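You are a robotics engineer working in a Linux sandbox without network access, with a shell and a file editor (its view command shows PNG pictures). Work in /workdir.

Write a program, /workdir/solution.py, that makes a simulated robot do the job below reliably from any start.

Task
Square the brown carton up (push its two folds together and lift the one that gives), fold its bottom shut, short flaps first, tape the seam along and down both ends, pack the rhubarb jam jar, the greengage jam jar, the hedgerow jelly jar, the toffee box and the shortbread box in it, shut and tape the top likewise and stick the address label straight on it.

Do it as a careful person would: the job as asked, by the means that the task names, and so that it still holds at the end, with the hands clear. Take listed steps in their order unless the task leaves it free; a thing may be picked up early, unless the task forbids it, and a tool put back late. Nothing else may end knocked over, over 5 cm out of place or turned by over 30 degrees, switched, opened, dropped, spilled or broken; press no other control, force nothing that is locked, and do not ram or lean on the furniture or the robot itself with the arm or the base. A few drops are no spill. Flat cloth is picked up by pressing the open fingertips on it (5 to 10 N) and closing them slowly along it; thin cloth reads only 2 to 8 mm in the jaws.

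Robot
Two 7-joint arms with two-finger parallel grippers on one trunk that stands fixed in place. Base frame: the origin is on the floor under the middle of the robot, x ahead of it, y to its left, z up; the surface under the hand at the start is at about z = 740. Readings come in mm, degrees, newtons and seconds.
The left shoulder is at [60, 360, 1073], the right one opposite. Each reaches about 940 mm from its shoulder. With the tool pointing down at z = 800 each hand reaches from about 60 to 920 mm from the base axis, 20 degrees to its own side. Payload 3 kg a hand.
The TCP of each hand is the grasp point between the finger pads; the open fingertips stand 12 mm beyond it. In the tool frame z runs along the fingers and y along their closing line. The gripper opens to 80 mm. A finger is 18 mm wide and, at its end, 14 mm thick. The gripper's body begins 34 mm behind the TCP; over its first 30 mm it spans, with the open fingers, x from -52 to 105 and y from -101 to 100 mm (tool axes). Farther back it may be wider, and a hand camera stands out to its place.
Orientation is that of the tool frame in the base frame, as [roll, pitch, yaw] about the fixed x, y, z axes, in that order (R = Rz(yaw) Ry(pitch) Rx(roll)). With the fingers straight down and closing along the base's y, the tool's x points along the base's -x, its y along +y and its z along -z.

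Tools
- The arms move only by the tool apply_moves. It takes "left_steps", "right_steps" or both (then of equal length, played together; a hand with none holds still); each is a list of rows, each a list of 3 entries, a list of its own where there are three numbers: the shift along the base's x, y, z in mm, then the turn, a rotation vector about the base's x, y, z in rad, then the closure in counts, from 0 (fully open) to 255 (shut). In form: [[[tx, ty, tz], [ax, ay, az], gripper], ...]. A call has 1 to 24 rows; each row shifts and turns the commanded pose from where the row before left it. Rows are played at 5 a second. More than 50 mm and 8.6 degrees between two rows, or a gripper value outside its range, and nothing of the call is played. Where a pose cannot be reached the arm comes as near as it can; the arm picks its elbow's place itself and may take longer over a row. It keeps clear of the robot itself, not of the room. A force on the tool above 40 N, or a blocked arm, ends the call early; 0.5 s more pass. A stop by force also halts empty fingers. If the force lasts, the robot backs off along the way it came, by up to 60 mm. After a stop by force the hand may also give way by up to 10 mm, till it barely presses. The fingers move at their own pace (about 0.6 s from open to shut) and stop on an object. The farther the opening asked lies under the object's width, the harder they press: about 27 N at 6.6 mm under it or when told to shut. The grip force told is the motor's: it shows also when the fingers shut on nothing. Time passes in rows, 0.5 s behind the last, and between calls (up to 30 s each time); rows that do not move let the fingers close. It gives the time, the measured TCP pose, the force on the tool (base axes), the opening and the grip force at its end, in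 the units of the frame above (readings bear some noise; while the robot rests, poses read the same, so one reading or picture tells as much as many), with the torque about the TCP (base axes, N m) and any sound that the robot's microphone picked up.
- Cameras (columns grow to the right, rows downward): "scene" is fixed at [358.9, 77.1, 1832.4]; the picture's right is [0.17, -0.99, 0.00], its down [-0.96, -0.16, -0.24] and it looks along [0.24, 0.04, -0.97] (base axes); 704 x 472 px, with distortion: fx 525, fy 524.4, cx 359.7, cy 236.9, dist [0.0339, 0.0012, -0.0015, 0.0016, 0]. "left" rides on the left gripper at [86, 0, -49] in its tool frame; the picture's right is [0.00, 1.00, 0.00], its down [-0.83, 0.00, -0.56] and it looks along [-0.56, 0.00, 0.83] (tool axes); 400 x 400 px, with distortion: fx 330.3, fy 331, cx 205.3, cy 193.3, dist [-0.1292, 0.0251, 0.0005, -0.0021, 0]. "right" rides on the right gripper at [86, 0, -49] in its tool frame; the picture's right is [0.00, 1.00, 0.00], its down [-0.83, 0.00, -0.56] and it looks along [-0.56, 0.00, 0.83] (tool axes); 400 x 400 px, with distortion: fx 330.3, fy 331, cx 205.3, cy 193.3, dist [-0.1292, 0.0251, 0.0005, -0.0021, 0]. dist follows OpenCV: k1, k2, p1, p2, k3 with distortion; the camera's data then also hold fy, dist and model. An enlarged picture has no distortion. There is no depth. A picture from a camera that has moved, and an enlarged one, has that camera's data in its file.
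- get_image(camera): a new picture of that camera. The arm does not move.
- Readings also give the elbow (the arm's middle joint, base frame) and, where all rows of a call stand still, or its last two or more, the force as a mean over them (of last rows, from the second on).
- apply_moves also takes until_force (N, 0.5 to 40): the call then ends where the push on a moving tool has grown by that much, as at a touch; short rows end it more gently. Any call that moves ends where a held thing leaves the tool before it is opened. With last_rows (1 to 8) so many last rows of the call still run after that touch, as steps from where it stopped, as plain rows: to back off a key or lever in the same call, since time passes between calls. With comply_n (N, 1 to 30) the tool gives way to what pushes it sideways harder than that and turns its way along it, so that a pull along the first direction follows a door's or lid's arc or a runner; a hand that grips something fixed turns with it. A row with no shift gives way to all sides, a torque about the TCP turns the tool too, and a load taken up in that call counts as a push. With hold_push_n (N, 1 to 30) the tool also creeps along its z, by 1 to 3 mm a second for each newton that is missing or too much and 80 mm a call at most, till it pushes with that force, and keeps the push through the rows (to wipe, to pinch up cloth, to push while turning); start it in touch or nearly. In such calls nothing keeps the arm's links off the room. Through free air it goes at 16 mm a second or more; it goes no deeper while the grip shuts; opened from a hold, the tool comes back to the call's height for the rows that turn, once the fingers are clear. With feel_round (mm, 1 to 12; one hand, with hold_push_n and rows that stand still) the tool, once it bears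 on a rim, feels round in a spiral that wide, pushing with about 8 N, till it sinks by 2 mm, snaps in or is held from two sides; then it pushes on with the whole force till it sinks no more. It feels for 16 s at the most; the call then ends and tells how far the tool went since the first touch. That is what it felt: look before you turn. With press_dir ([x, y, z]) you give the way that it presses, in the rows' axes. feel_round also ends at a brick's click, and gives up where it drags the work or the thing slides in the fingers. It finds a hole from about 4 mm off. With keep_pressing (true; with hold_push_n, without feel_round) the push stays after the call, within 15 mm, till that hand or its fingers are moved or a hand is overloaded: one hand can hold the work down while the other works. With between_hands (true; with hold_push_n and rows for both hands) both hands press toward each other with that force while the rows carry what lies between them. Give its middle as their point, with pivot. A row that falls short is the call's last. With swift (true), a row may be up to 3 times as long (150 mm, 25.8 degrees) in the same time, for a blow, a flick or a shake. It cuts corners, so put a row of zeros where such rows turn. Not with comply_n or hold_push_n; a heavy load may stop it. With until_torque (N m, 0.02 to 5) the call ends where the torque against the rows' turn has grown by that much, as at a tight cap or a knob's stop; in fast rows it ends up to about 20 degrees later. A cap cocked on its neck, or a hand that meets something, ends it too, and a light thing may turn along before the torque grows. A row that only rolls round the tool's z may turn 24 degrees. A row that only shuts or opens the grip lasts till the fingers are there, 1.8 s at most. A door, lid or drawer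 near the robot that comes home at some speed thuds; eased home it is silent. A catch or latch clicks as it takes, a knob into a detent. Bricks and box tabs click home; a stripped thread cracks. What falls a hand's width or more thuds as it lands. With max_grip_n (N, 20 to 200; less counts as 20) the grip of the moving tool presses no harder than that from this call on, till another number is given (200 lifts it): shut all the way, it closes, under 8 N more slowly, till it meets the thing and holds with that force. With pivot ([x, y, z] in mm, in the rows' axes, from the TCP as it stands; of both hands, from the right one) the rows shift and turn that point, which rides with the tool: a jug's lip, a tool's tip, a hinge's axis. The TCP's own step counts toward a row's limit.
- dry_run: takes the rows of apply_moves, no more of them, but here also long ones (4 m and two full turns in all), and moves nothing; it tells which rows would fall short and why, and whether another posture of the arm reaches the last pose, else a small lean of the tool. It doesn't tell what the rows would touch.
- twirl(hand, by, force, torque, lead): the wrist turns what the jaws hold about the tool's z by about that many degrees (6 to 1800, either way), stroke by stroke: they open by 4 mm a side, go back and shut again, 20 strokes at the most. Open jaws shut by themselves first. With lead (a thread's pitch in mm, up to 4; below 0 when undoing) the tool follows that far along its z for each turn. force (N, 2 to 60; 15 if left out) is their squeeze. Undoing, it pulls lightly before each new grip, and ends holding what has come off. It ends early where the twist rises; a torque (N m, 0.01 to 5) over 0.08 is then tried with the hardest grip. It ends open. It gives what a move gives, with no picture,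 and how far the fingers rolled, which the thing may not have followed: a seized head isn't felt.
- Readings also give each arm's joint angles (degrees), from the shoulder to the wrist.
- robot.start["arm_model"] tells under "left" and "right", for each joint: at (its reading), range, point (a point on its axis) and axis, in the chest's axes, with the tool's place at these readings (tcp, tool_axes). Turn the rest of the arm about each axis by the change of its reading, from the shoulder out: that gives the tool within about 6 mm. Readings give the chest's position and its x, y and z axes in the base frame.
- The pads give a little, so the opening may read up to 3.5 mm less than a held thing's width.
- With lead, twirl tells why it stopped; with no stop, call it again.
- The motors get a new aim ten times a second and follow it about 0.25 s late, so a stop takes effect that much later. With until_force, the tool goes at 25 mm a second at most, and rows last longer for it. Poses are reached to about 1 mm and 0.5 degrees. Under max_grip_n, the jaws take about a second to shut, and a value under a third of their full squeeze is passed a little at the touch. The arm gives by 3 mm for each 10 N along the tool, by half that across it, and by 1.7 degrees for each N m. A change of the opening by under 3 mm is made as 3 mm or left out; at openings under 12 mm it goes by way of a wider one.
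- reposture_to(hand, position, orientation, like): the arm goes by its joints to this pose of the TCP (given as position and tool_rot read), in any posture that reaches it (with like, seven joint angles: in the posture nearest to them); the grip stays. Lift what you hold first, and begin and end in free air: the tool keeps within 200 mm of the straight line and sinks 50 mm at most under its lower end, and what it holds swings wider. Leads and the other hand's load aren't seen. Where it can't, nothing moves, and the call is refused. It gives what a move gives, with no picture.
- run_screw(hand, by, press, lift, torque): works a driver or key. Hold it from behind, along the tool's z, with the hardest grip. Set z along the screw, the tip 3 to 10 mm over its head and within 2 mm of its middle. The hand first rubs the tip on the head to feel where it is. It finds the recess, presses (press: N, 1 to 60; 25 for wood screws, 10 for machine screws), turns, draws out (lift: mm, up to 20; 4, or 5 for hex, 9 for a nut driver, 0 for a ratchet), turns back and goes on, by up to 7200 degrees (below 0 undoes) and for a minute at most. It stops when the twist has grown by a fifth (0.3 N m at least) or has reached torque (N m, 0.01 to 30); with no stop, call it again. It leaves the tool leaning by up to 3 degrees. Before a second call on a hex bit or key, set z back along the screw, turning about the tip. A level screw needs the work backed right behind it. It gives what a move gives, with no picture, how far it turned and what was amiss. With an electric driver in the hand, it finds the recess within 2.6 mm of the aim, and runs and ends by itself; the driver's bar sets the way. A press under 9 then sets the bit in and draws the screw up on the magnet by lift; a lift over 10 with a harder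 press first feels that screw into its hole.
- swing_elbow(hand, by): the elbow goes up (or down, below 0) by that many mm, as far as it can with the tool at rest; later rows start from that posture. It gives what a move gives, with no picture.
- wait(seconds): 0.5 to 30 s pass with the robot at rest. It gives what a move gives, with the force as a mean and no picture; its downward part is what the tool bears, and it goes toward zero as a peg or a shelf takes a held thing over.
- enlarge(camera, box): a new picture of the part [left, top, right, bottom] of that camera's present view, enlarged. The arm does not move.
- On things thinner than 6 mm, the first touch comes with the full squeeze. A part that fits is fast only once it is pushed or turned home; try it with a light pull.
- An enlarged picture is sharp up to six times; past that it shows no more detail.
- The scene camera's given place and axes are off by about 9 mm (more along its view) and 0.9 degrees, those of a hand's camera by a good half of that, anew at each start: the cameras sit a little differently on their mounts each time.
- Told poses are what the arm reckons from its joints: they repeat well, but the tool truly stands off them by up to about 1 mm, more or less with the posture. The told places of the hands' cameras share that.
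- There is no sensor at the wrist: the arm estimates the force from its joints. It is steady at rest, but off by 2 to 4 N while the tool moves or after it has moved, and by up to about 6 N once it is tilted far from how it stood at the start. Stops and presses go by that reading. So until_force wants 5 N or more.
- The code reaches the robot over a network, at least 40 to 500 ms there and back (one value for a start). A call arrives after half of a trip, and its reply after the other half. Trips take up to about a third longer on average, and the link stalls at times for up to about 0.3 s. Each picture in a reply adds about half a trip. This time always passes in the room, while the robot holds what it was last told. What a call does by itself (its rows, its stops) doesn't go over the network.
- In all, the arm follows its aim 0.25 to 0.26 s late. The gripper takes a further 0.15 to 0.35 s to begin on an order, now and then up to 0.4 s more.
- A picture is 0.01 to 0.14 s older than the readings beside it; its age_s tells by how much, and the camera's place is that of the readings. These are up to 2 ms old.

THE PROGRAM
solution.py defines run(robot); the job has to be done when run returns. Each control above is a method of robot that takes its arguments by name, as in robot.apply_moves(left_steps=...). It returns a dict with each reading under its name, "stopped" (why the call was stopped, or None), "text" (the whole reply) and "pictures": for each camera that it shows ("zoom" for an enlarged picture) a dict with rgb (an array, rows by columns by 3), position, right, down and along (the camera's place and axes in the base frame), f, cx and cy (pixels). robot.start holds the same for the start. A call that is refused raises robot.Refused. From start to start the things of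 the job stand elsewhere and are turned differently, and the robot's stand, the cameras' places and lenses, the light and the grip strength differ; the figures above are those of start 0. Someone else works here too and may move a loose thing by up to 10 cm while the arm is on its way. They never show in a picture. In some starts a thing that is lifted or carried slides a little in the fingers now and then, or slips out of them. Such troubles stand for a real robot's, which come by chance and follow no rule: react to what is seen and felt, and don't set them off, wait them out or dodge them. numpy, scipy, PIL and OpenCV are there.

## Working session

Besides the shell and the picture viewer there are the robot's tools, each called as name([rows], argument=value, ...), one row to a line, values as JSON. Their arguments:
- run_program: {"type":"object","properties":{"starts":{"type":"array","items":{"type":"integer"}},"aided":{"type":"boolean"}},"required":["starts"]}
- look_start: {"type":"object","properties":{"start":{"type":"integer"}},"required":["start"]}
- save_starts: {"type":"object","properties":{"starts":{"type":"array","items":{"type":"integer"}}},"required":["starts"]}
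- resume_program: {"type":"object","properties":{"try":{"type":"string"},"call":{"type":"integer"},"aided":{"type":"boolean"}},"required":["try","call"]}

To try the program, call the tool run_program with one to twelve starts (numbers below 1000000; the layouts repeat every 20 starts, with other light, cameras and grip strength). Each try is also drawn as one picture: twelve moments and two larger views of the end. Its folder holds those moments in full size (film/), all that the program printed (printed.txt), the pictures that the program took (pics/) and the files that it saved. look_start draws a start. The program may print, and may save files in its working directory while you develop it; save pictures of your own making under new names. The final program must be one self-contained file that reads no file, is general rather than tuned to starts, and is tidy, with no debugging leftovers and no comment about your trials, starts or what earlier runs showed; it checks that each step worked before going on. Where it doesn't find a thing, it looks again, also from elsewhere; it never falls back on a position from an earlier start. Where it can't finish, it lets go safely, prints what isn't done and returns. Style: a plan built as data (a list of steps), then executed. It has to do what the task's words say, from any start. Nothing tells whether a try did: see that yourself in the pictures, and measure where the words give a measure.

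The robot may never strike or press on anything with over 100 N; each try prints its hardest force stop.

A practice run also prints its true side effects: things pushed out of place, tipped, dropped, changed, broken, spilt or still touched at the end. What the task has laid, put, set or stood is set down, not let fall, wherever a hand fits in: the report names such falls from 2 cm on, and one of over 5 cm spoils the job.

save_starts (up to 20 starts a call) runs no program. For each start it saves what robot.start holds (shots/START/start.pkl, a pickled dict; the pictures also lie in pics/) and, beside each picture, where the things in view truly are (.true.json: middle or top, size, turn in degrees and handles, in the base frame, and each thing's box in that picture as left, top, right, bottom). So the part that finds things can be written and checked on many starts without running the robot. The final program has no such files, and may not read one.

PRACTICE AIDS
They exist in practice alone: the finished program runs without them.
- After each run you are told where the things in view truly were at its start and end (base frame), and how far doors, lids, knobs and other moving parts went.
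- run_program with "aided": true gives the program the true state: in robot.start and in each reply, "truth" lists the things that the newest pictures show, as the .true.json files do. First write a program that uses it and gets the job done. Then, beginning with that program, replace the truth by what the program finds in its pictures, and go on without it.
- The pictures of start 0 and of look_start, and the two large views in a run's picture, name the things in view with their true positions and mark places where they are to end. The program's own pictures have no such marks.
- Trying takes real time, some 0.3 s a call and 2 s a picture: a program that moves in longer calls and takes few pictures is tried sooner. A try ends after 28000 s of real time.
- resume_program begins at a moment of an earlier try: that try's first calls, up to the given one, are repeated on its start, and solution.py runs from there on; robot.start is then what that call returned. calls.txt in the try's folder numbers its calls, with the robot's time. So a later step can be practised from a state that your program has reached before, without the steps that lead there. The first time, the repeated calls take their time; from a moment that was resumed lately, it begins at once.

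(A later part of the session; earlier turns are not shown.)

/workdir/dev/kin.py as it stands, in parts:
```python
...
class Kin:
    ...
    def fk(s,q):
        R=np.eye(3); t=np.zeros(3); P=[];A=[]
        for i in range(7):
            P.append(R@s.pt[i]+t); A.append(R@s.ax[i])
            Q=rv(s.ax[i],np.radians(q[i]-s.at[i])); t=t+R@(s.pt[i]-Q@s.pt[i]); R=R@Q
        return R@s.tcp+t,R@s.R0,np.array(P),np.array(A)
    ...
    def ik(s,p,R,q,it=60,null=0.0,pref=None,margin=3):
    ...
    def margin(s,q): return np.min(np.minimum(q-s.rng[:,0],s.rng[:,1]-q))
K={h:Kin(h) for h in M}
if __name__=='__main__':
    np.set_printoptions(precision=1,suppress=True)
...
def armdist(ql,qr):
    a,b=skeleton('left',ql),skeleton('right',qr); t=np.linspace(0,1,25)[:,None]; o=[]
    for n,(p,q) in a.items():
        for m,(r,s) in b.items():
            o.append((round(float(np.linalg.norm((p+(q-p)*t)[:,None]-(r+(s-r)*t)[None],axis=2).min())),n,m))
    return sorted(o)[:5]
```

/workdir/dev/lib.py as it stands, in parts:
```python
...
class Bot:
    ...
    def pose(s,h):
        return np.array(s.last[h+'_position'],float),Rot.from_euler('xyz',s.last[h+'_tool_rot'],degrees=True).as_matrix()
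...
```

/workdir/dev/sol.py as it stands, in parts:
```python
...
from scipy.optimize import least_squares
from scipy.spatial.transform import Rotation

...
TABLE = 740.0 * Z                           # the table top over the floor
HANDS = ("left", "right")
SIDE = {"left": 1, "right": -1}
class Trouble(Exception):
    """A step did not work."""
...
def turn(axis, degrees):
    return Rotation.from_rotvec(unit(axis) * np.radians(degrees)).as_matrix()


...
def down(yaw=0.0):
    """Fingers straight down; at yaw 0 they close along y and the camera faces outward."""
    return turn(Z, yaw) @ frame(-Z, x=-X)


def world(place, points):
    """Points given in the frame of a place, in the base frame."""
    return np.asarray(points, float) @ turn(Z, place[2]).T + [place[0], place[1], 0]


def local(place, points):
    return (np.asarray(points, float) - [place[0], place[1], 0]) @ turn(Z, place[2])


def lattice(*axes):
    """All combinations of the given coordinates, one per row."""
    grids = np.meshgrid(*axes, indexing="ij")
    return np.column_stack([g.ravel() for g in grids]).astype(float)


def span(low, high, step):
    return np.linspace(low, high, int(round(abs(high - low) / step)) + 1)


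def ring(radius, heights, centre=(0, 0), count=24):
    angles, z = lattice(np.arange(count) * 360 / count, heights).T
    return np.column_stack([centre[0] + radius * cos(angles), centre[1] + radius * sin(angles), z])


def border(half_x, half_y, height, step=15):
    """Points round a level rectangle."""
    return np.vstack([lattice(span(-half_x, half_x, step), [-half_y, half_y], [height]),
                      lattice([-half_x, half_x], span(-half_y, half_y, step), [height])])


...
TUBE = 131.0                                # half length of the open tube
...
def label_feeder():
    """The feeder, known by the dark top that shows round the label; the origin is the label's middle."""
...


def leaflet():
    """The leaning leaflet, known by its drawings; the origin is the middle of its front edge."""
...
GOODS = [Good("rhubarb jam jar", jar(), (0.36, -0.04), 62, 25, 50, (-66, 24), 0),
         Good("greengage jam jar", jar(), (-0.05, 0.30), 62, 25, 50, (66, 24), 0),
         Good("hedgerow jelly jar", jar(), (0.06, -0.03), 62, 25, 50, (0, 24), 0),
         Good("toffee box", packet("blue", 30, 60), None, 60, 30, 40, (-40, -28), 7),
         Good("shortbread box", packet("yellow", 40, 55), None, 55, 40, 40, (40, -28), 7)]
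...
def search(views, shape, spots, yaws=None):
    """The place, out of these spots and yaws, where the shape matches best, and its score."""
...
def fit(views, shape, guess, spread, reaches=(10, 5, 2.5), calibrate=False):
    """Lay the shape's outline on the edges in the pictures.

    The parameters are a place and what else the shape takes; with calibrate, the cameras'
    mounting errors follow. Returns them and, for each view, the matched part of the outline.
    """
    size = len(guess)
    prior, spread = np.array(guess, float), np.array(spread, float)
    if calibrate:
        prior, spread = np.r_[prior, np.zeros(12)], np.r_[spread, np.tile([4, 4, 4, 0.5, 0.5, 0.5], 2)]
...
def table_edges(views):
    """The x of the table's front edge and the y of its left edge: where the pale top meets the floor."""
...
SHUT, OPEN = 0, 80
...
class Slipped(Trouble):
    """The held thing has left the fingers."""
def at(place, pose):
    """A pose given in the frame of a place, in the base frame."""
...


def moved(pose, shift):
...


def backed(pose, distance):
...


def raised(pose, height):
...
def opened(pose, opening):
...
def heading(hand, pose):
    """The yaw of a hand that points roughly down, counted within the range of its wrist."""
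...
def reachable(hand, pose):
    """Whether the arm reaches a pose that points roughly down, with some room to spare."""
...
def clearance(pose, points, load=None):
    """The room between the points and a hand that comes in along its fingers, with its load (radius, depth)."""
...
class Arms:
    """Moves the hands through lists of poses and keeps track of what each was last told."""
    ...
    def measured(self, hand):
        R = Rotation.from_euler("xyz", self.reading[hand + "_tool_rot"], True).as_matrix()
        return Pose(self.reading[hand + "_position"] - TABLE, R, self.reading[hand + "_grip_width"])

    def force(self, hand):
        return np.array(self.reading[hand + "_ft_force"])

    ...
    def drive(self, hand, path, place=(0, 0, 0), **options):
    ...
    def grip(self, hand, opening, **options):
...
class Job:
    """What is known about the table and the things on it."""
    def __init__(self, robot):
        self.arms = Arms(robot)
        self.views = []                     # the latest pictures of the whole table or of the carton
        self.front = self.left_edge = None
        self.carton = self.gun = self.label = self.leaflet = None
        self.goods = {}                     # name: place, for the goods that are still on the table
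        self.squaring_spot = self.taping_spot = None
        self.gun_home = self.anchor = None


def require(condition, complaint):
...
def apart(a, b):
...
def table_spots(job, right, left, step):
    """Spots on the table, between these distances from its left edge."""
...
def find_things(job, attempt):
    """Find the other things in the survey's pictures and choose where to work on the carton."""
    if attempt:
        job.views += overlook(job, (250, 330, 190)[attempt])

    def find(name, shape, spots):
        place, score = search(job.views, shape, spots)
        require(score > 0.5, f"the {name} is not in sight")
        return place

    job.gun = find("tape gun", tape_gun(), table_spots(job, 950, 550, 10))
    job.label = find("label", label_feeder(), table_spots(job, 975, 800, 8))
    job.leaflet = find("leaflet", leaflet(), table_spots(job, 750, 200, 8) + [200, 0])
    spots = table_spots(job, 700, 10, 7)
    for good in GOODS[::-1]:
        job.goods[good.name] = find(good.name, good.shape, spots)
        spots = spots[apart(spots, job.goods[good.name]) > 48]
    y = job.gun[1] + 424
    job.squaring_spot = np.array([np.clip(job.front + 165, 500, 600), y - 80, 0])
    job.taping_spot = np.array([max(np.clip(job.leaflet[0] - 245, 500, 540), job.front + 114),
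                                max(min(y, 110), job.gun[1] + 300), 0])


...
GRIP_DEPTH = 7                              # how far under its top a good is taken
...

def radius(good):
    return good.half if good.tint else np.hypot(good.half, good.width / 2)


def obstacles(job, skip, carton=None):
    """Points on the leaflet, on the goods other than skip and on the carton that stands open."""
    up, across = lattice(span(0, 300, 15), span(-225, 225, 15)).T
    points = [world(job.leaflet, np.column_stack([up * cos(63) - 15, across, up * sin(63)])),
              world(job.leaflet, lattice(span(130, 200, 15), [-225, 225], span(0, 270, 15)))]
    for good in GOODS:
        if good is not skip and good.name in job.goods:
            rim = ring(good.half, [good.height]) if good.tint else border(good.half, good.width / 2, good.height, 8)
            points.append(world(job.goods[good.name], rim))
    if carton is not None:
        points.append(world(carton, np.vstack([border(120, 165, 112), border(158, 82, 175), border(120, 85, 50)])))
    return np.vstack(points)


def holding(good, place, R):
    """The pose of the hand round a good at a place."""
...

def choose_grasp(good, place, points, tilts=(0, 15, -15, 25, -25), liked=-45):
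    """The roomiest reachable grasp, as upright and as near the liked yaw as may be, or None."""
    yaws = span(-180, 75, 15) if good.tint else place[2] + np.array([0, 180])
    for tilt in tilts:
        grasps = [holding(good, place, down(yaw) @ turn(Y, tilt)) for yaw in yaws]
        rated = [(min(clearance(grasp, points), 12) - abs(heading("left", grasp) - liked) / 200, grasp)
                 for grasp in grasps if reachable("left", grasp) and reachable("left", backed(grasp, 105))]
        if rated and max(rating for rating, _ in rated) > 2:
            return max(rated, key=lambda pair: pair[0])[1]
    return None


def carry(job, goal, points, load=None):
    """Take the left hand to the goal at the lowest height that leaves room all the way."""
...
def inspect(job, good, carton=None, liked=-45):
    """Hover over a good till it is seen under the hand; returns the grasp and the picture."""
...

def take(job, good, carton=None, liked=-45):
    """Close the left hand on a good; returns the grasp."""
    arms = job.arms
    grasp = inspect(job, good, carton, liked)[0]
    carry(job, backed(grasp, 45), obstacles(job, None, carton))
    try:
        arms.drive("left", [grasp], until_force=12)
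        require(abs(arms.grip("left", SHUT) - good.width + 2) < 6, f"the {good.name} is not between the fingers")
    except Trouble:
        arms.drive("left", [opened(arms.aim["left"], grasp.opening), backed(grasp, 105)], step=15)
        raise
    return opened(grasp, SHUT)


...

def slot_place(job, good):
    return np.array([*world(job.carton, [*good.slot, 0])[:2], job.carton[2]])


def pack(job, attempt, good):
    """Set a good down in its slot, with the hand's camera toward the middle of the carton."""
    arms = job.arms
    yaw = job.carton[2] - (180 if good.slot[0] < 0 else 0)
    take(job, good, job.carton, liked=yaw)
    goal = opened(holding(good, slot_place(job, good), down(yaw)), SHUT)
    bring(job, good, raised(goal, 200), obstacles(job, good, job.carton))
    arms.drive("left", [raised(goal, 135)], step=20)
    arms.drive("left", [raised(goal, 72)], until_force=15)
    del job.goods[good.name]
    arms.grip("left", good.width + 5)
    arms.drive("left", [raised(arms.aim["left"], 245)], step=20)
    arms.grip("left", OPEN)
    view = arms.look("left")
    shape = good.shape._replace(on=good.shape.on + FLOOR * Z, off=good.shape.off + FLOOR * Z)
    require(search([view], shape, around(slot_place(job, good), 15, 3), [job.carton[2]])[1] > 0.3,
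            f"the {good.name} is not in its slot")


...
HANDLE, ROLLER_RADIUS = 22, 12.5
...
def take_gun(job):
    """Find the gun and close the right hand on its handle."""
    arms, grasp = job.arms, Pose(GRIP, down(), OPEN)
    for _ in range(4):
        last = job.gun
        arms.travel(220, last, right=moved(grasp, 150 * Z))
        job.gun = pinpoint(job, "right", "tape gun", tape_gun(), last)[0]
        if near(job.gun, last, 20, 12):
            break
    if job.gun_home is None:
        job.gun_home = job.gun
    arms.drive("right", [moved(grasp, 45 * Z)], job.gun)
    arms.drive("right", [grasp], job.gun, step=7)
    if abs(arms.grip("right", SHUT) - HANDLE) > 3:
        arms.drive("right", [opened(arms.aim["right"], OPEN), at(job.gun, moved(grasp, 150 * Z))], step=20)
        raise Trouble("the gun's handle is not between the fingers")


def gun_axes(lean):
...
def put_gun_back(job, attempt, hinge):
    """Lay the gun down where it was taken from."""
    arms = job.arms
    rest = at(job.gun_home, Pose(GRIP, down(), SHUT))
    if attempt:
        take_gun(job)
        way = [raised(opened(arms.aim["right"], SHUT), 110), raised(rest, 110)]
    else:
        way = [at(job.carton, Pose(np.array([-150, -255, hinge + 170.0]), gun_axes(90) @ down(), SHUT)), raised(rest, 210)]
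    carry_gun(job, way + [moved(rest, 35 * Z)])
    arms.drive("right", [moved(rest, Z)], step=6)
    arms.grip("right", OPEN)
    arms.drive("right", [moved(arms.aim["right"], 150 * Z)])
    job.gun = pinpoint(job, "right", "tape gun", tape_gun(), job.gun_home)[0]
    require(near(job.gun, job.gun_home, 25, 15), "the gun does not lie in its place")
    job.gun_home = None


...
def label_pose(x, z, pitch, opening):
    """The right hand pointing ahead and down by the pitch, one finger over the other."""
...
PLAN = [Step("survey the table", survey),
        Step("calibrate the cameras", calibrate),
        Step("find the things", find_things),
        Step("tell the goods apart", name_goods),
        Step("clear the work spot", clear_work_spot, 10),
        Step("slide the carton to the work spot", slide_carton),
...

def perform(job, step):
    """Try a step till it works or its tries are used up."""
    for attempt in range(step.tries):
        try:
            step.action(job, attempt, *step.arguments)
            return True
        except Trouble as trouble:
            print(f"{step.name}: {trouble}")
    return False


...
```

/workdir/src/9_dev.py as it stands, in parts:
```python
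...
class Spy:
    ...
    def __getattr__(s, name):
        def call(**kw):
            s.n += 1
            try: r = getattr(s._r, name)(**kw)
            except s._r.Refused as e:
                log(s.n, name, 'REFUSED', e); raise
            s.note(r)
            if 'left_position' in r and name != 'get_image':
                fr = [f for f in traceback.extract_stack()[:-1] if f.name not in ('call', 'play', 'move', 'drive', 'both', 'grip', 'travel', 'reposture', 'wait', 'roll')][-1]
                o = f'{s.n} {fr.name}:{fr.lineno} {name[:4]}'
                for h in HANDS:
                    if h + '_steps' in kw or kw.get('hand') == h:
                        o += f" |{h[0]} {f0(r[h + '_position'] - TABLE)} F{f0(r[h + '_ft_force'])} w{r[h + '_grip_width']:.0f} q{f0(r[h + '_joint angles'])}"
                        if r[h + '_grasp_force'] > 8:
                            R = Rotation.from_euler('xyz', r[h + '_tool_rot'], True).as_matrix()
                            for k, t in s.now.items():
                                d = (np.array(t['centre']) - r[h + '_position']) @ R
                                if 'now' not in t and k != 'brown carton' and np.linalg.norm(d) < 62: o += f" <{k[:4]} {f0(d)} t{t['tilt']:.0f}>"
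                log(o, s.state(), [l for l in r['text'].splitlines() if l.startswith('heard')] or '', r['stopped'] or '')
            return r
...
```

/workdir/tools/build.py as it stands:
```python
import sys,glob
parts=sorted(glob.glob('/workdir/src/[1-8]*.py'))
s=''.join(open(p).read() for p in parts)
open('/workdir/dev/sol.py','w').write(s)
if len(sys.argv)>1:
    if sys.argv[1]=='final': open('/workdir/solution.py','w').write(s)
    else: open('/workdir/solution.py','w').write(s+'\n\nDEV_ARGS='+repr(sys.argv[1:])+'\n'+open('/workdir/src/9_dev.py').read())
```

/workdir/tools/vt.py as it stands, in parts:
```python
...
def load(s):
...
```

```bash
cd /workdir; sed -i "s/for k, t in s.now.items():$/for k, t in ((k, t) for k, t in s.now.items() if 'centre' in t):/" src/9_dev.py; python3 tools/build.py until=8 tries=1; cut -c1-200 runs/051_start3/log.txt | grep -v "^[0-9]" ; cat > tools/mock.py <<'E'
import sys; sys.path.insert(0,'/workdir/dev')
import sol, traceback, collections
from sol import *
from kin import K, armdist
np.set_printoptions(precision=0,suppress=True,linewidth=200)
class Mock:
    class Refused(Exception): pass
    def __init__(s):
        s.P={h:[np.array([450.,SIDE[h]*400,1100]),down(),80] for h in HANDS}; s.q={h:K[h].ik(*s.P[h][:2],[0,0,0,130,0,50,0])[0] for h in HANDS}; s.start=s.read(); s.worst={}; s.n=0; s.hands=[]
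    def read(s):
        r={'stopped':None,'text':'heard: rip, snap','pictures':{}}
        for h,(p,R,w) in s.P.items(): r.update({h+'_position':(p).tolist(),h+'_tool_rot':Rotation.from_matrix(R).as_euler('xyz',True),h+'_grip_width':max(w,22),h+'_ft_force':[0,0,0]})
        return r
    def apply_moves(s,**kw):
        s.n+=1; rows={h:kw[h+'_steps'] for h in HANDS if h+'_steps' in kw}; fr=[f for f in traceback.extract_stack()[:-1] if f.name not in ('call','play','move','drive','both','grip','travel','roll')][-1]; key=f'{fr.name}:{fr.lineno}'
        for i in range(len(next(iter(rows.values())))):
            for h in rows:
                d,a,g=rows[h][i]; assert np.linalg.norm(d)<=50 and np.degrees(np.linalg.norm(a))<8.6
                s.P[h]=[s.P[h][0]+d,Rotation.from_rotvec(a).as_matrix()@s.P[h][1],80-g*80/255]
                q,e=K[h].ik(*s.P[h][:2],s.q[h],it=4,null=.02); s.q[h],e=K[h].ik(*s.P[h][:2],q,it=15)
                w=s.worst.setdefault(key,[0,999,None]); 
                if e>w[0]: w[0]=e; w[2]=(h,s.q[h].round())
            w[1]=min(w[1],armdist(s.q['left'],s.q['right'])[0][0])
        return s.read()
    def reposture_to(s,hand,position,orientation,like):
        s.n+=1; s.P[hand][:2]=np.array(position),Rotation.from_euler('xyz',orientation,True).as_matrix(); s.q[hand],e=K[hand].ik(*s.P[hand][:2],like)
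        if e>2: print('reposture fails',hand,position)
        return s.read()
    def wait(s,**k): s.n+=1; return s.read()
sol.require=lambda *a:None
Arms.look=lambda s,h:None
sol.search=lambda v,sh,spots,yaws=None:(np.r_[spots.mean(0),0 if yaws is None else np.mean(yaws)],1)
sol.fit=lambda v,sh,g,*a,**k:(np.array(g,float),np.ones(1))
sol.pinpoint=lambda job,hand,name,shape,last,free=None:(last,None)
def go(front,gun,label,leaf,first=5):
    m=Mock(); job=Job(m); job.gun=np.array(gun,float); job.label=np.array(label,float); job.leaflet=np.array([leaf,0,0.]); job.front=front
    src=open('/workdir/dev/sol.py').read(); a=src.index("    y = job.gun[1] + 424"); exec('if 1:\n'+src[a:src.index('\n\n',a)],{**globals(),'job':job})
    job.carton=job.squaring_spot.copy(); job.goods={g.name:np.array([400+70*i,job.squaring_spot[1]+380,0]) for i,g in enumerate(GOODS)}
    for st in PLAN[first:]: st.action(job,0,*st.arguments)
    print(job.squaring_spot,job.taping_spot,m.n,'calls')
    for k,w in m.worst.items():
        if w[0]>2 or w[1]<120: print('  ',k,'err %.0f'%w[0],'arms',w[1],w[2] if w[0]>2 else '')
if __name__=='__main__':
    for a in [(408,(615,-311,-1),(685,-470,0),835),(458,(688,-203,-2),(735,-370,0),900),(258,(537,-342,1),(519,-527,0),735),(308,(578,-157,5),(546,-329,0),770),(458,(619,-373,5),(685,-520,0),900)]: go(*a)
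E
python3 tools/mock.py
```

```text
== 0 survey the table @0 t=0
   est [621.3 -15.   15. ] goods {}
== 1 calibrate the cameras @6 t=5
   fit card [621.3 -25.   15. ] -> [623.8 -21.8  14.    1.2  -4.3   5.9  -0.2  -0.3   0.8  -1.   -2.    6.5  -0.2  -0.   -0. ] [92 97 91 91 97 93 86 92 91 95]
   est [623.8 -21.8  14. ] goods {}
== 2 find the things @24 t=45
   est [623.8 -21.8  14. ] goods {'shor': [-1.0, -4.0], 'toff': [-3.0, -4.0], 'hedg': [138.0, 25.0], 'gree': [-116.0, 63.0], 'rhub': [-29.0, -91.0]}
== 3 tell the goods apart @24 t=45
   fit gold [455.8 217.    0. ] -> [455.6 213.3  -0. ] [100]
   fit gold [483.7 301.6   0. ] -> [483.7 301.1  -0. ] [96]
   fit gold [598.1 232.9   0. ] -> [597.7 237.7  -0. ] [96]
   fit blue [643.8 325.5  10. ] -> [641.7 324.8  14.5] [63]
   fit yellow [747.3 381.3  50. ] -> [743.7 380.   48.8] [62]
   est [623.8 -21.8  14. ] goods {'shor': [5.0, 1.0], 'toff': [-2.0, 1.0], 'hedg': [2.0, 2.0], 'gree': [1.0, 2.0], 'rhub': [2.0, 2.0]}
== 4 clear the work spot @35 t=64
   fit yellow [746.7 380.   48.8] -> [743.  380.5  49. ] [78]
   est [623.8 -21.8  14. ] goods {'shor': [3.0, 1.0], 'toff': [-2.0, 1.0], 'hedg': [2.0, 2.0], 'gree': [1.0, 2.0], 'rhub': [2.0, 2.0]}Traceback (most recent call last):
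  File "/workdir/tools/mock.py", line 44, in <module>
    for a in [(408,(615,-311,-1),(685,-470,0),835),(458,(688,-203,-2),(735,-370,0),900),(258,(537,-342,1),(519,-527,0),735),(308,(578,-157,5),(546,-329,0),770),(458,(619,-373,5),(685,-520,0),900)]: go(*a)
                                                                                                                                                                                                      ~~^^^^
  File "/workdir/tools/mock.py", line 39, in go
    for st in PLAN[first:]: st.action(job,0,*st.arguments)
                            ~~~~~~~~~^^^^^^^^^^^^^^^^^^^^^
  File "/workdir/dev/sol.py", line 1274, in tape_seam
    bear_on(OUTER_L, -TAIL, 0, -5, 6)
    ~~~~~~~^^^^^^^^^^^^^^^^^^^^^^^^^^
  File "/workdir/dev/sol.py", line 1267, in bear_on
    raise Trouble("the roller does not meet the carton where it should")
sol.Trouble: the roller does not meet the carton where it should
```

```bash
cd /workdir; python3 - <<'E'
p='tools/mock.py'; s=open(p).read()
s=s.replace("import sol, traceback, collections","import types, traceback, collections, re\nsol=types.ModuleType('sol'); sys.modules['sol']=sol; exec(compile(re.sub(r'miss = \\(roller.*','miss = 0',open('/workdir/dev/sol.py').read()),'/workdir/dev/sol.py','exec'),sol.__dict__)")
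open(p,'w').write(s)
E
python3 tools/mock.py 2>&1 | tail -60 | cut -c1-160
```

```text
/workdir/dev/sol.py:489: UserWarning: Gimbal lock detected. Setting third angle to zero since it is not possible to uniquely determine all angles.
  reply = getattr(self.robot, control)(**arguments)
Traceback (most recent call last):
  File "/workdir/tools/mock.py", line 45, in <module>
    for a in [(408,(615,-311,-1),(685,-470,0),835),(458,(688,-203,-2),(735,-370,0),900),(258,(537,-342,1),(519,-527,0),735),(308,(578,-157,5),(546,-329,0),770),
                                                                                                                                                                
  File "/workdir/tools/mock.py", line 40, in go
    for st in PLAN[first:]: st.action(job,0,*st.arguments)
                            ~~~~~~~~~^^^^^^^^^^^^^^^^^^^^^
  File "/workdir/dev/sol.py", line 892, in pack
    bring(job, good, raised(goal, 200), obstacles(job, good, job.carton))
    ~~~~~^^^^^^^^^^^^^^^^^^^^^^^^^^^^^^^^^^^^^^^^^^^^^^^^^^^^^^^^^^^^^^^^
  File "/workdir/dev/sol.py", line 818, in bring
    raise Slipped(f"the {good.name} has slipped out")
sol.Slipped: the rhubarb jam jar has slipped out
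```

run_program(starts=[3], aided=true)

```text
start 3: the program ran to its end; ended at 156 s after 96 calls; force stops 0; side effects: gift toffee is still touched; gift toffee was dropped, not set down; toffee box was let fall 9 cm into its place; picture: runs/052_start3/film.png
truly, at the start (base frame, mm): brown carton middle [604.0, 57.0, 742.0], turned -76.0 degrees; rhubarb jam jar middle [482.0, 299.0, 771.0], turned -50.0 degrees; brown carton inside top [560.0, 46.0, 823.0], turned -76.0 degrees; greengage jam jar middle [597.0, 236.0, 771.0], turned 162.0 degrees; hedgerow jelly jar middle [454.0, 211.0, 771.0], turned 11.0 degrees; toffee box middle [644.0, 324.0, 770.0], turned 15.0 degrees; shortbread box middle [739.0, 379.0, 767.0], turned -131.0 degrees; address label middle [685.0, -470.0, 815.0], turned -90.0 degrees; brown carton back bottom flap middle [554.0, -120.0, 751.0], turned to 0.0 degrees (shut 90.0, open 0.0); brown carton back wall middle [642.0, -98.0, 751.0], turned to 178.0 degrees (shut 90.0, open 0.0); brown carton left top flap middle [680.0, 112.0, 748.0], turned to 0.0 degrees (shut 90.0, open 0.0); brown carton left wall middle [595.0, 91.0, 748.0], turned to 2.0 degrees (shut 90.0, open 0.0); red tape gun middle [615.0, -311.0, 769.0], turned -1.0 degrees; brown carton front bottom flap middle [515.0, 35.0, 742.0], turned to 0.0 degrees (shut 90.0, open 0.0); brown carton left bottom flap middle [510.0, 70.0, 748.0], turned to 0.0 degrees (shut 90.0, open 0.0); brown carton front top flap middle [692.0, 79.0, 742.0], turned to 0.0 degrees (shut 90.0, open 0.0)
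truly, at the end (base frame, mm): brown carton middle [604.0, 57.0, 742.0], turned -76.0 degrees; rhubarb jam jar middle [482.0, 299.0, 771.0], turned -50.0 degrees; brown carton inside top [560.0, 46.0, 823.0], turned -76.0 degrees; greengage jam jar middle [597.0, 236.0, 771.0], turned 162.0 degrees; hedgerow jelly jar middle [454.0, 211.0, 771.0], turned 11.0 degrees; toffee box middle [631.0, 330.0, 770.0], turned 15.0 degrees; shortbread box middle [795.0, 377.0, 767.0], turned -86.0 degrees; address label middle [685.0, -470.0, 815.0], turned -90.0 degrees; brown carton left top flap middle [680.0, 112.0, 748.0], turned to 0.0 degrees (shut 90.0, open 0.0); brown carton left wall middle [595.0, 91.0, 748.0], turned to 2.0 degrees (shut 90.0, open 0.0); brown carton front top flap middle [692.0, 79.0, 742.0], turned to 0.0 degrees (shut 90.0, open 0.0); brown carton left bottom flap middle [510.0, 70.0, 748.0], turned to 0.0 degrees (shut 90.0, open 0.0); brown carton front bottom flap middle [515.0, 35.0, 742.0], turned to 0.0 degrees (shut 90.0, open 0.0); carton leaflet middle [931.0, 85.0, 873.0], turned -87.0 degrees; red tape gun middle [615.0, -311.0, 769.0], turned -1.0 degrees; brown carton back top flap middle [731.0, -76.0, 751.0], turned to 0.0 degrees (shut 90.0, open 0.0)
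truly, parts that move: brown carton back bottom flap turns from 90 (shut) to 0 (open) degrees: 0 at the start, 0 to 0 on the way, 0 at the end; brown carton back wall turns from 90 (shut) to 0 (open) degrees: 178 at the start, 178 to 178 on the way, 178 at the end; brown carton left top flap turns from 90 (shut) to 0 (open) degrees: 0 at the start, 0 to 0 on the way, 0 at the end; brown carton left wall turns from 90 (shut) to 0 (open) degrees: 2 at the start, 2 to 2 on the way, 2 at the end; brown carton front bottom flap turns from 90 (shut) to 0 (open) degrees: 0 at the start, 0 to 0 on the way, 0 at the end; brown carton left bottom flap turns from 90 (shut) to 0 (open) degrees: 0 at the start, 0 to 0 on the way, 0 at the end; brown carton front top flap turns from 90 (shut) to 0 (open) degrees: 0 at the start, 0 to 0 on the way, 0 at the end; brown carton back top flap turns from 90 (shut) to 0 (open) degrees: 0 at the start, 0 to 0 on the way, 0 at the end
clear the work spot: there is no free place for the toffee box
clear the work spot: there is no free place for the toffee box
clear the work spot: there is no free place for the toffee box
clear the work spot: there is no free place for the toffee box
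clear the work spot: there is no free place for the toffee box
clear the work spot: there is no free place for the toffee box
clear the work spot: there is no free place for the toffee box
clear the work spot: there is no free place for the toffee box
clear the work spot: there is no free place for the toffee box
clear the work spot: there is no free place for the toffee box
FAILED 4 clear the work spot 96
```

```bash
cd /workdir; python3 - <<'E'
p='src/55_goods.py'; s=open(p).read()
a=s.index("def radius(good):"); b=s.index("def obstacles")
s=s[:a]+'''def rim(good):
    return ring(good.half, [good.height]) if good.tint else border(good.half, good.width / 2, good.height, 8)


'''+s[b:]
s=s.replace('''    for good in GOODS:
        if good is not skip and good.name in job.goods:
            rim = ring(good.half, [good.height]) if good.tint else border(good.half, good.width / 2, good.height, 8)
            points.append(world(job.goods[good.name], rim))
''','''    points += [world(job.goods[good.name], rim(good)) for good in GOODS if good is not skip and good.name in job.goods]
''')
a=s.index("def take(job"); b=s.index("def slot_place")
s=s[:a]+'''def take(job, good, grasp, points):
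    """Close the left hand on a good."""
    arms = job.arms
    carry(job, backed(grasp, 45), points)
    try:
        arms.drive("left", [grasp], until_force=12)
        require(abs(arms.grip("left", SHUT) - good.width + 2) < 6, f"the {good.name} is not between the fingers")
    except Trouble:
        arms.drive("left", [opened(arms.aim["left"], grasp.opening), backed(grasp, 105)], step=15)
        raise
    job.taken = ("left", opened(grasp, SHUT))


def bring(job, good, goal, points):
    """Carry the held good to the goal and note where it fell if it slips out."""
    arms = job.arms
    try:
        carry(job, goal, points, (np.hypot(good.half + good.offset, good.width / 2), good.height - GRIP_DEPTH))
        if arms.measured("left").opening < good.width - 8:
            raise Slipped(f"the {good.name} has slipped out")
    except Slipped:
        job.goods[good.name] = np.array([*arms.aim["left"].p[:2], job.goods[good.name][2]])
        raise


def in_the_way(job, points, margin=0):
    """Whether any of the points (last axis but one) lies where the carton or a hand will pass low."""
    busy = False
    for spot, half, left in ((job.squaring_spot, 165, 215), (job.squaring_spot, 112, 318), (job.squaring_spot, 50, 338),
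                             (job.taping_spot, 190, 150), (job.taping_spot, 125, 215)):
        busy |= (np.abs(points[..., 0] - spot[0]) < half + margin) & (points[..., 1] < spot[1] + left + margin)
    for k in span(0, 1, 0.2):
        seen = np.abs(local(job.carton + (job.squaring_spot - job.carton) * k, points))
        busy |= (seen[..., 0] < TUBE + 10 + margin) & (seen[..., 1] < 205 + margin)
    return busy.any(-1)


def parking_place(job, good, grasp):
    """The nearest free place from which the good can be packed later, and the pose to set it down."""
    here = job.goods[good.name]
    now, later = obstacles(job, good), obstacles(job, good, job.taping_spot)
    spots = lattice(span(job.front + 20, 880, 6), span(job.left_edge - 620, job.left_edge - 20, 6), [0])
    neighbours, places = cKDTree(now[:, :2]), []
    for yaw in [here[2]] if good.tint else [here[2], 0, 90]:
        rims = spots[:, None] + world((0, 0, yaw), rim(good))
        free = ((rims[..., 0] > job.front).all(1) & (rims[..., 1] < job.left_edge).all(1)
                & ~in_the_way(job, rims, 5) & (neighbours.query(rims[..., :2])[0].min(1) > 14))
        places += [spot + [0, 0, yaw] for spot in spots[free]]
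    for place in sorted(places, key=lambda place: apart(place, here)):
        if choose_grasp(good, place, later, tilts=[0], room=8):
            for twist in (0, 45, -45, 90, -90, 135, -135, 180) if good.tint else place[2] - here[2] + span(0, 180, 180):
                goal = holding(good, place, turn(Z, twist) @ grasp.R)
                if reachable("left", goal) and reachable("left", raised(goal, 150)) and clearance(goal, now) > 6:
                    return place, opened(goal, SHUT)
    raise Trouble(f"there is no free place for the {good.name}")


def set_aside(job, good):
    """Move a good to a parking place."""
    arms = job.arms
    grasp = inspect(job, good)[0]
    place, goal = parking_place(job, good, grasp)
    take(job, good, grasp, obstacles(job, None))
    bring(job, good, moved(goal, 20 * Z), obstacles(job, good))
    arms.drive("left", [moved(goal, Z / 2)], step=5)
    job.goods[good.name], job.taken = place, None
    arms.grip("left", grasp.opening)
    arms.drive("left", [backed(arms.aim["left"], 60)], step=20)
    inspect(job, good, liked=heading("left", goal))


def clear_work_spot(job, attempt):
    """Set aside the goods that stand where the carton and the hands will go, or that are hard to take."""
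    for _ in range(3 * len(GOODS)):
        waiting = [good for good in GOODS if in_the_way(job, world(job.goods[good.name], rim(good)))
                   or not choose_grasp(good, job.goods[good.name], obstacles(job, good, job.taping_spot), tilts=[0])]
        if not waiting:
            return
        free = [good for good in waiting if choose_grasp(good, job.goods[good.name], obstacles(job, good))]
        set_aside(job, max(free or waiting, key=lambda good: job.goods[good.name][1]))
    raise Trouble("the goods do not stay out of the way")


'''+s[b:]
s=s.replace("tilts=(0, 15, -15, 25, -25), liked=-45):","tilts=(0, 15, -15, 25, -25), liked=-45, room=3):").replace("for rating, _ in rated) > 2:","for rating, _ in rated) > room:")
s=s.replace("    take(job, good, job.carton, liked=yaw)\n","    take(job, good, inspect(job, good, job.carton, liked=yaw)[0], obstacles(job, None, job.carton))\n")
s=s.replace("    del job.goods[good.name]\n","    del job.goods[good.name]\n    job.taken = None\n")
open(p,'w').write(s)
p='src/10_head.py'; s=open(p).read()
s=s.replace("from scipy.spatial.transform","from scipy.spatial import cKDTree\nfrom scipy.spatial.transform"); open(p,'w').write(s)
p='src/50_find.py'; s=open(p).read()
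s=s.replace("        self.gun_home = self.anchor = None\n","        self.gun_home = None\n        self.anchor = None                  # the pose in which the left hand keeps the flaps shut\n        self.taken = None                   # the hand that holds something, and where it took it\n"); open(p,'w').write(s)
p='src/70_tape.py'; s=open(p).read()
s=s.replace('''        raise Trouble("the gun's handle is not between the fingers")
''','''        raise Trouble("the gun's handle is not between the fingers")
    job.taken = ("right", arms.aim["right"])
''').replace('''    arms.grip("right", OPEN)
    arms.drive("right", [moved(arms.aim["right"], 150 * Z)])''','''    arms.grip("right", OPEN)
    job.taken = None
    arms.drive("right", [moved(arms.aim["right"], 150 * Z)])''')
open(p,'w').write(s)
p='src/80_plan.py'; s=open(p).read()
s=s.replace('''def perform(job, step):''','''def set_down(job):
    """Put what a hand still holds back where it was taken."""
    if job.taken:
        arms, (hand, pose), job.taken = job.arms, job.taken, None
        if arms.measured(hand).opening > 10:
            arms.drive(hand, [raised(arms.aim[hand], 300), raised(pose, 300), moved(pose, 40 * Z)], step=30, sweep=6)
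            arms.drive(hand, [moved(pose, Z)], step=6)
        arms.grip(hand, OPEN)
        arms.drive(hand, [moved(arms.aim[hand], 60 * Z)], step=20)


def perform(job, step):''').replace('''        try:
            step.action(job''','''        try:
            set_down(job)
            step.action(job''')
open(p,'w').write(s)
p='tools/mock.py'; s=open(p).read()
s=s.replace("max(w,22)","max(w,50)").replace("import types,","import warnings; warnings.simplefilter('ignore')\nimport types,").replace("re.sub(r'miss = \\(roller.*','miss = 0',open('/workdir/dev/sol.py').read())","re.sub(r'miss = \\(roller.*','miss = 0',open('/workdir/dev/sol.py').read().replace('- HANDLE) > 3','- HANDLE) > 99'))")
open(p,'w').write(s)
E
python3 tools/build.py; python3 tools/mock.py 2>&1 | tail -70 | cut -c1-160
cat > tools/parktest.py <<'E'
import sys; sys.path.insert(0,'/workdir/tools')
from vt import *
import sol
FR={}
for s in range(20):
    V,T,err=load(s); S=[V(f'survey_{h}{i}') for i in(0,1) for h in HANDS]; t0=time.time()
    class J: pass
    job=J(); job.front,job.left_edge=table_edges(S); t=T['brown carton']; job.carton=np.r_[world([*t['centre'][:2],t['yaw']+90],[0,-80,0])[:2],t['yaw']+90]
    job.gun=np.r_[T['red tape gun']['centre'][:2],0]; job.leaflet=search(S,leaflet(),table_spots(job,750,200,8)+[200,0])[0]
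    lab,sc=search(S,label_feeder(),table_spots(job,975,800,8)); e=apart(lab,T['address label']['centre']) if 'address label' in T else -1
    src=open('/workdir/dev/sol.py').read(); a=src.index("    y = job.gun[1] + 424"); exec('if 1:\n'+src[a:src.index('\n\n',a)],{**globals(),'job':job})
    job.goods={g.name:np.r_[T[g.name]['centre'][:2],0 if g.tint else T[g.name]['yaw']] for g in GOODS}; out=[]
    def aside(job,good):
        g=choose_grasp(good,job.goods[good.name],obstacles(job,good)); require(g,'no grasp '+good.name); p,goal=parking_place(job,good,g); job.goods[good.name]=p; out.append(f"{good.name[0]}{'T' if g.R[2,2]>-.99 else ''}{p[0]:.0f},{p[1]:.0f}")
    sol.set_aside=aside
    try: clear_work_spot(job,0)
    except Trouble as x: out.append(str(x).upper())
    print(s,'tab %.0f %.0f'%(job.front,job.left_edge),'sq',job.squaring_spot[:2].round(),'tp',job.taping_spot[:2].round(),'lab %.0f %.2f'%(e,sc),*out,'%.0fs'%(time.time()-t0))
E
python3 tools/parktest.py
```

```text
   spread_flaps:1134 err 0 arms 104 
   spread_flaps:1135 err 0 arms 112 
   fold_long_top_flaps:1180 err 0 arms 105 
   fold_long_top_flaps:1182 err 0 arms 56 
   fold_long_top_flaps:1183 err 0 arms 56 
   fold_long_top_flaps:1185 err 0 arms 54 
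   fold_long_top_flaps:1186 err 0 arms 54 
   stick_label:1345 err 15 arms 612 ('right', array([ 22.,  36., -29., 136., -27., -30., -58.]))
[500.   2.   0.] [500.  82.   0.] 278 calls
   fold_long_bottom_flaps:1100 err 0 arms 118 
   carry_gun:1226 err 78 arms 209 ('right', array([ 22., -35.,  18., 171., 126.,  76., -39.]))
   tape_seam:1279 err 0 arms 108 
   tape_seam:1283 err 0 arms 108 
   tape_seam:1299 err 3 arms 254 ('right', array([  7., -18.,  65., 168., 161.,  76., -39.]))
   spread_flaps:1132 err 0 arms 112 
   spread_flaps:1134 err 0 arms 119 
   fold_long_top_flaps:1180 err 0 arms 105 
   fold_long_top_flaps:1182 err 0 arms 56 
   fold_long_top_flaps:1183 err 0 arms 56 
   fold_long_top_flaps:1185 err 0 arms 54 
   fold_long_top_flaps:1186 err 0 arms 54 
   stick_label:1345 err 44 arms 698 ('right', array([  88.,  -36., -127.,  168.,   -4.,  -30., -139.]))
   stick_label:1346 err 30 arms 698 ('right', array([  95.,  -36., -127.,  162.,    2.,  -30., -137.]))
   stick_label:1347 err 15 arms 698 ('right', array([  93.,  -33., -124.,  162.,    2.,  -30., -135.]))
   stick_label:1348 err 9 arms 698 ('right', array([  92.,  -32., -122.,  162.,    2.,  -30., -134.]))
[500. 187.   0.] [525. 143.   0.] 278 calls
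   swing_carton:1071 err 110 arms 166 ('right', array([ 49.,  69.,   5.,  17.,  -5., 104., -40.]))
   swing_carton:1072 err 53 arms 189 ('right', array([ 50.,  71.,   0.,  16.,  -0.,  98., -40.]))
   swing_carton:1073 err 192 arms 213 ('right', array([ 50.,  86.,   0.,   9.,  -0., 104., -40.]))
   swing_carton:1075 err 8 arms 189 ('right', array([ 49.,  62.,   0.,  33.,  -0.,  85., -40.]))
   fold_long_bottom_flaps:1100 err 0 arms 118 
   tape_seam:1279 err 0 arms 108 
   tape_seam:1283 err 0 arms 108 
   spread_flaps:1132 err 0 arms 88 
   spread_flaps:1134 err 0 arms 95 
   spread_flaps:1135 err 0 arms 100 
   fold_long_top_flaps:1180 err 0 arms 105 
   fold_long_top_flaps:1182 err 0 arms 56 
   fold_long_top_flaps:1183 err 0 arms 56 
   fold_long_top_flaps:1185 err 0 arms 54 
   fold_long_top_flaps:1186 err 0 arms 54 
   stick_label:1344 err 8 arms 587 ('right', array([   8.,   -7.,   -6.,  153., -161.,    6.,   76.]))
   stick_label:1345 err 17 arms 644 ('right', array([  22.,    3.,  -18.,  153., -161.,   16.,   87.]))
   stick_label:1352 err 63 arms 156 ('right', array([ -72.,  -71.,   92.,   89., -132.,  -30.,  116.]))
   stick_label:1354 err 44 arms 172 ('right', array([ -77.,  -72.,  105.,   90., -128.,  -30.,  116.]))
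   stick_label:1356 err 44 arms 186 ('right', array([ -77.,  -72.,  105.,   90., -128.,  -30.,  116.]))
   stick_label:1357 err 44 arms 183 ('right', array([ -72.,  -72.,  104.,   94., -127.,  -30.,  116.]))
   stick_label:1358 err 69 arms 157 ('right', array([ -68.,  -68.,   98.,   95., -131.,  -30.,  116.]))
   stick_label:1361 err 273 arms 165 ('right', array([-125.,  -71.,  119.,   36., -113.,  -30.,  113.]))
   stick_label:1362 err 275 arms 261 ('right', array([-125.,  -73.,  117.,   33., -114.,  -30.,  115.]))
   stick_label:1363 err 275 arms 260 ('right', array([-125.,  -73.,  116.,   33., -112.,  -30.,  115.]))
   check_label:1369 err 514 arms 152 ('right', array([-110.,  -63.,   67.,   13., -106.,  -30.,  116.]))
   clear_hands:1380 err 810 arms 159 ('right', array([-161.,  -42.,   80.,    9., -131.,  -30.,  116.]))
[600. -29.   0.] [572.  51.   0.] 278 calls
   fold_long_bottom_flaps:1100 err 0 arms 118 
   tape_seam:1279 err 0 arms 108 
   tape_seam:1283 err 0 arms 108 
   spread_flaps:1132 err 0 arms 119 
   fold_long_top_flaps:1180 err 0 arms 105 
   fold_long_top_flaps:1182 err 0 arms 56 
   fold_long_top_flaps:1183 err 0 arms 56 
   fold_long_top_flaps:1185 err 0 arms 54 
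   fold_long_top_flaps:1186 err 0 arms 54 
   stick_label:1352 err 16 arms 141 ('right', array([  55.,   19.,   -6.,  121.,   96.,  -30., -148.]))
   stick_label:1358 err 5 arms 158 ('right', array([  77.,   29.,  -20.,  112.,  126.,  -30., -164.]))
   stick_label:1361 err 310 arms 159 ('right', array([   3.,   80.,   93.,   44.,  111.,  -30., -206.]))
   stick_label:1362 err 308 arms 238 ('right', array([   3.,   81.,   92.,   43.,  111.,  -30., -206.]))
   stick_label:1363 err 310 arms 237 ('right', array([   3.,   80.,   93.,   44.,  111.,  -30., -206.]))
   check_label:1369 err 492 arms 186 ('right', array([   5.,   54.,   92.,   40.,  117.,  -30., -206.]))
   clear_hands:1380 err 539 arms 256 ('right', array([   0.,   51.,  105.,   40.,  113.,  -30., -206.]))
0 tab 460 536 sq [600. 140.] tp [574. 110.] lab 10 0.92 t701,486 r629,510 g743,390 h522,492 1s
1 tab 304 536 sq [500. 157.] tp [540. 113.] lab 8 0.87 gT330,456 r647,402 t414,504 h647,468 1s
2 tab 404 396 sq [569. -29.] tp [540.  51.] lab 3 0.95 s628,334 h544,340 r430,304 t790,94 2s
3 tab 408 448 sq [573.  33.] tp [540. 110.] lab 4 0.97 t657,392 r434,368 g717,290 h494,392 1s
4 tab 360 492 sq [525.  75.] tp [540. 110.] lab 9 0.64 s669,370 g440,424 r609,424 1sTraceback (most recent call last):
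  File "/workdir/tools/parktest.py", line 9, in <module>
    job.gun=np.r_[T['red tape gun']['centre'][:2],0]; job.leaflet=search(S,leaflet(),table_spots(job,750,200,8)+[200,0])[0]
                  ~^^^^^^^^^^^^^^^^
KeyError: 'red tape gun'
```

```bash
cd /workdir; cat > /tmp/k1.py <<'E'
import sys; sys.path.insert(0,'/workdir/dev')
from sol import *
from kin import K
np.set_printoptions(precision=0,suppress=True,linewidth=200)
k=K['right']; rng=np.random.default_rng(0)
def sols(pose,n=40):
    out=[]
    for i in range(n):
        q0=np.array([rng.uniform(-60,90),rng.uniform(-60,80),rng.uniform(-110,110),140,rng.uniform(-150,150),40,rng.uniform(-190,60)])
        q,e=k.ik(pose.p+TABLE,pose.R,q0,it=40,null=.03); q,e=k.ik(pose.p+TABLE,pose.R,q)
        if e<1: out.append((round(k.margin(q)),q.round(),k.fk(q)[2][3].round()))
    out.sort(key=lambda o:-o[0]); u=[]
    for o in out:
        if all(np.abs(o[1]-p[1]).max()>50 for p in u): u.append(o)
    return u[:4]
for lx,ly in((519,-527),(546,-329),(581,-423),(735,-370)):
    print(lx,ly)
    for o in sols(at((lx,ly,0),label_pose(-70,89,50,50))): print('   ',*o)
for c in((500,110),(574,110),(540,76)):
    print(c)
    for o in sols(at((*c,0),label_pose(-27,173,40,50))): print('   ',*o)
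E
python3 /tmp/k1.py; grep -h "^[0-9]* grip\|^[0-9]* 140\|^[0-9]* 30 " runs/045_start3/printed.txt | cut -c1-200
```

```text
519 -527
    22 [  61.  -58. -115.  149. -142.   19.  -23.] [ -13. -646. 1213.]
    22 [-128.   73.   66.  152. -134.   30.  -44.] [ -73. -653. 1132.]
    13 [  74.   77.  -75.  161.  142.   75. -189.] [ 224.  -82. 1121.]
    12 [-110.  -64.  104.  159.  137.   67. -197.] [ 237. -113. 1193.]
546 -329
    18 [  92.  -46. -108.  156. -145.   38.   18.] [ 149. -600. 1275.]
    18 [ -79.  -55.  109.  155.  146.   35. -181.] [  84.  -76. 1232.]
    18 [ -87.   44.   72.  156. -146.   37.   19.] [ 152. -594. 1282.]
    17 [  99.   52.  -71.  155.  147.   33. -185.] [  93.  -86. 1247.]
581 -423
    23 [-104.   68.   70.  150. -141.   38.  -17.] [  60. -673. 1166.]
    23 [  76.  -67. -110.  150. -141.   38.  -16.] [  63. -672. 1170.]
    21 [ -93.  -69.  107.  153.  141.   54. -179.] [ 157.  -61. 1162.]
    16 [  80.   53.  -72.  151.  140.   44. -193.] [ 184. -111. 1244.]
735 -370
    35 [ 115.  -54. -122.  122. -129.   27.   -2.] [ 243. -586. 1222.]
    31 [  64.   56.  -60.  123.  129.   31. -178.] [ 248. -133. 1215.]
    28 [-107.  -71.  111.  125.  130.   42. -167.] [ 224.  -88. 1149.]
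    28 [ -43.   39.   36.  117. -136.   12.   23.] [ 275. -495. 1278.]
(500, 110)
    53 [   5.   34.   55.  121. -101.   60.   35.] [ 268. -274. 1310.]
    53 [ 66.  22. -13. 121. -83.  35.  36.] [ 154. -193. 1337.]
    42 [-65. -44. 114. 126. -36.   9.  11.] [  26. -107. 1277.]
    39 [122.  55. -67. 128.  12.   6. -26.] [ -21.  -84. 1228.]
(574, 110)
    62 [ 41.  27.   7. 112. -89.  37.  31.] [ 217. -208. 1316.]
    50 [  -5.   49.   63.  113. -111.   66.   26.] [ 327. -308. 1254.]
    42 [ 97.  43. -56. 116. -46.   9.  13.] [  98. -106. 1274.]
    39 [110.  60. -63. 118.  32.   6. -47.] [  27.  -60. 1197.]
(540, 76)
    53 [ 21.  24.  30. 121. -97.  44.  36.] [ 226. -254. 1333.]
    52 [ 90.  29. -46. 122. -77.  19.  34.] [ 120. -159. 1323.]
    43 [-78. -36. 121. 123. -64.  10.  28.] [  85. -129. 1303.]
    38 [-62. -61. 115. 126.  49.   5. -60.] [ -12.  -67. 1197.]
8 grip ([700.0, -470.0, 833.0], -90.0, 10, [815.0, 851.0]) [-0.6 -0.8 -2.8] 0.3 [  47.   42.  -55.  125.  123.   30. -193.] []
9 140 ([708.0, -469.0, 922.0], -90.0, 59, [874.0, 970.0]) [-1.2 -2.1 -0.9] 0.3 [  53.   28.  -62.  124.   95.   22. -173.] []
11 30 ([553.0, 68.0, 860.0], -88.0, 1, [845.0, 875.0]) [ 2.  -1.4 -1.2] 0.3 [117.  62. -64. 123.  70.  14. -80.] []
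```

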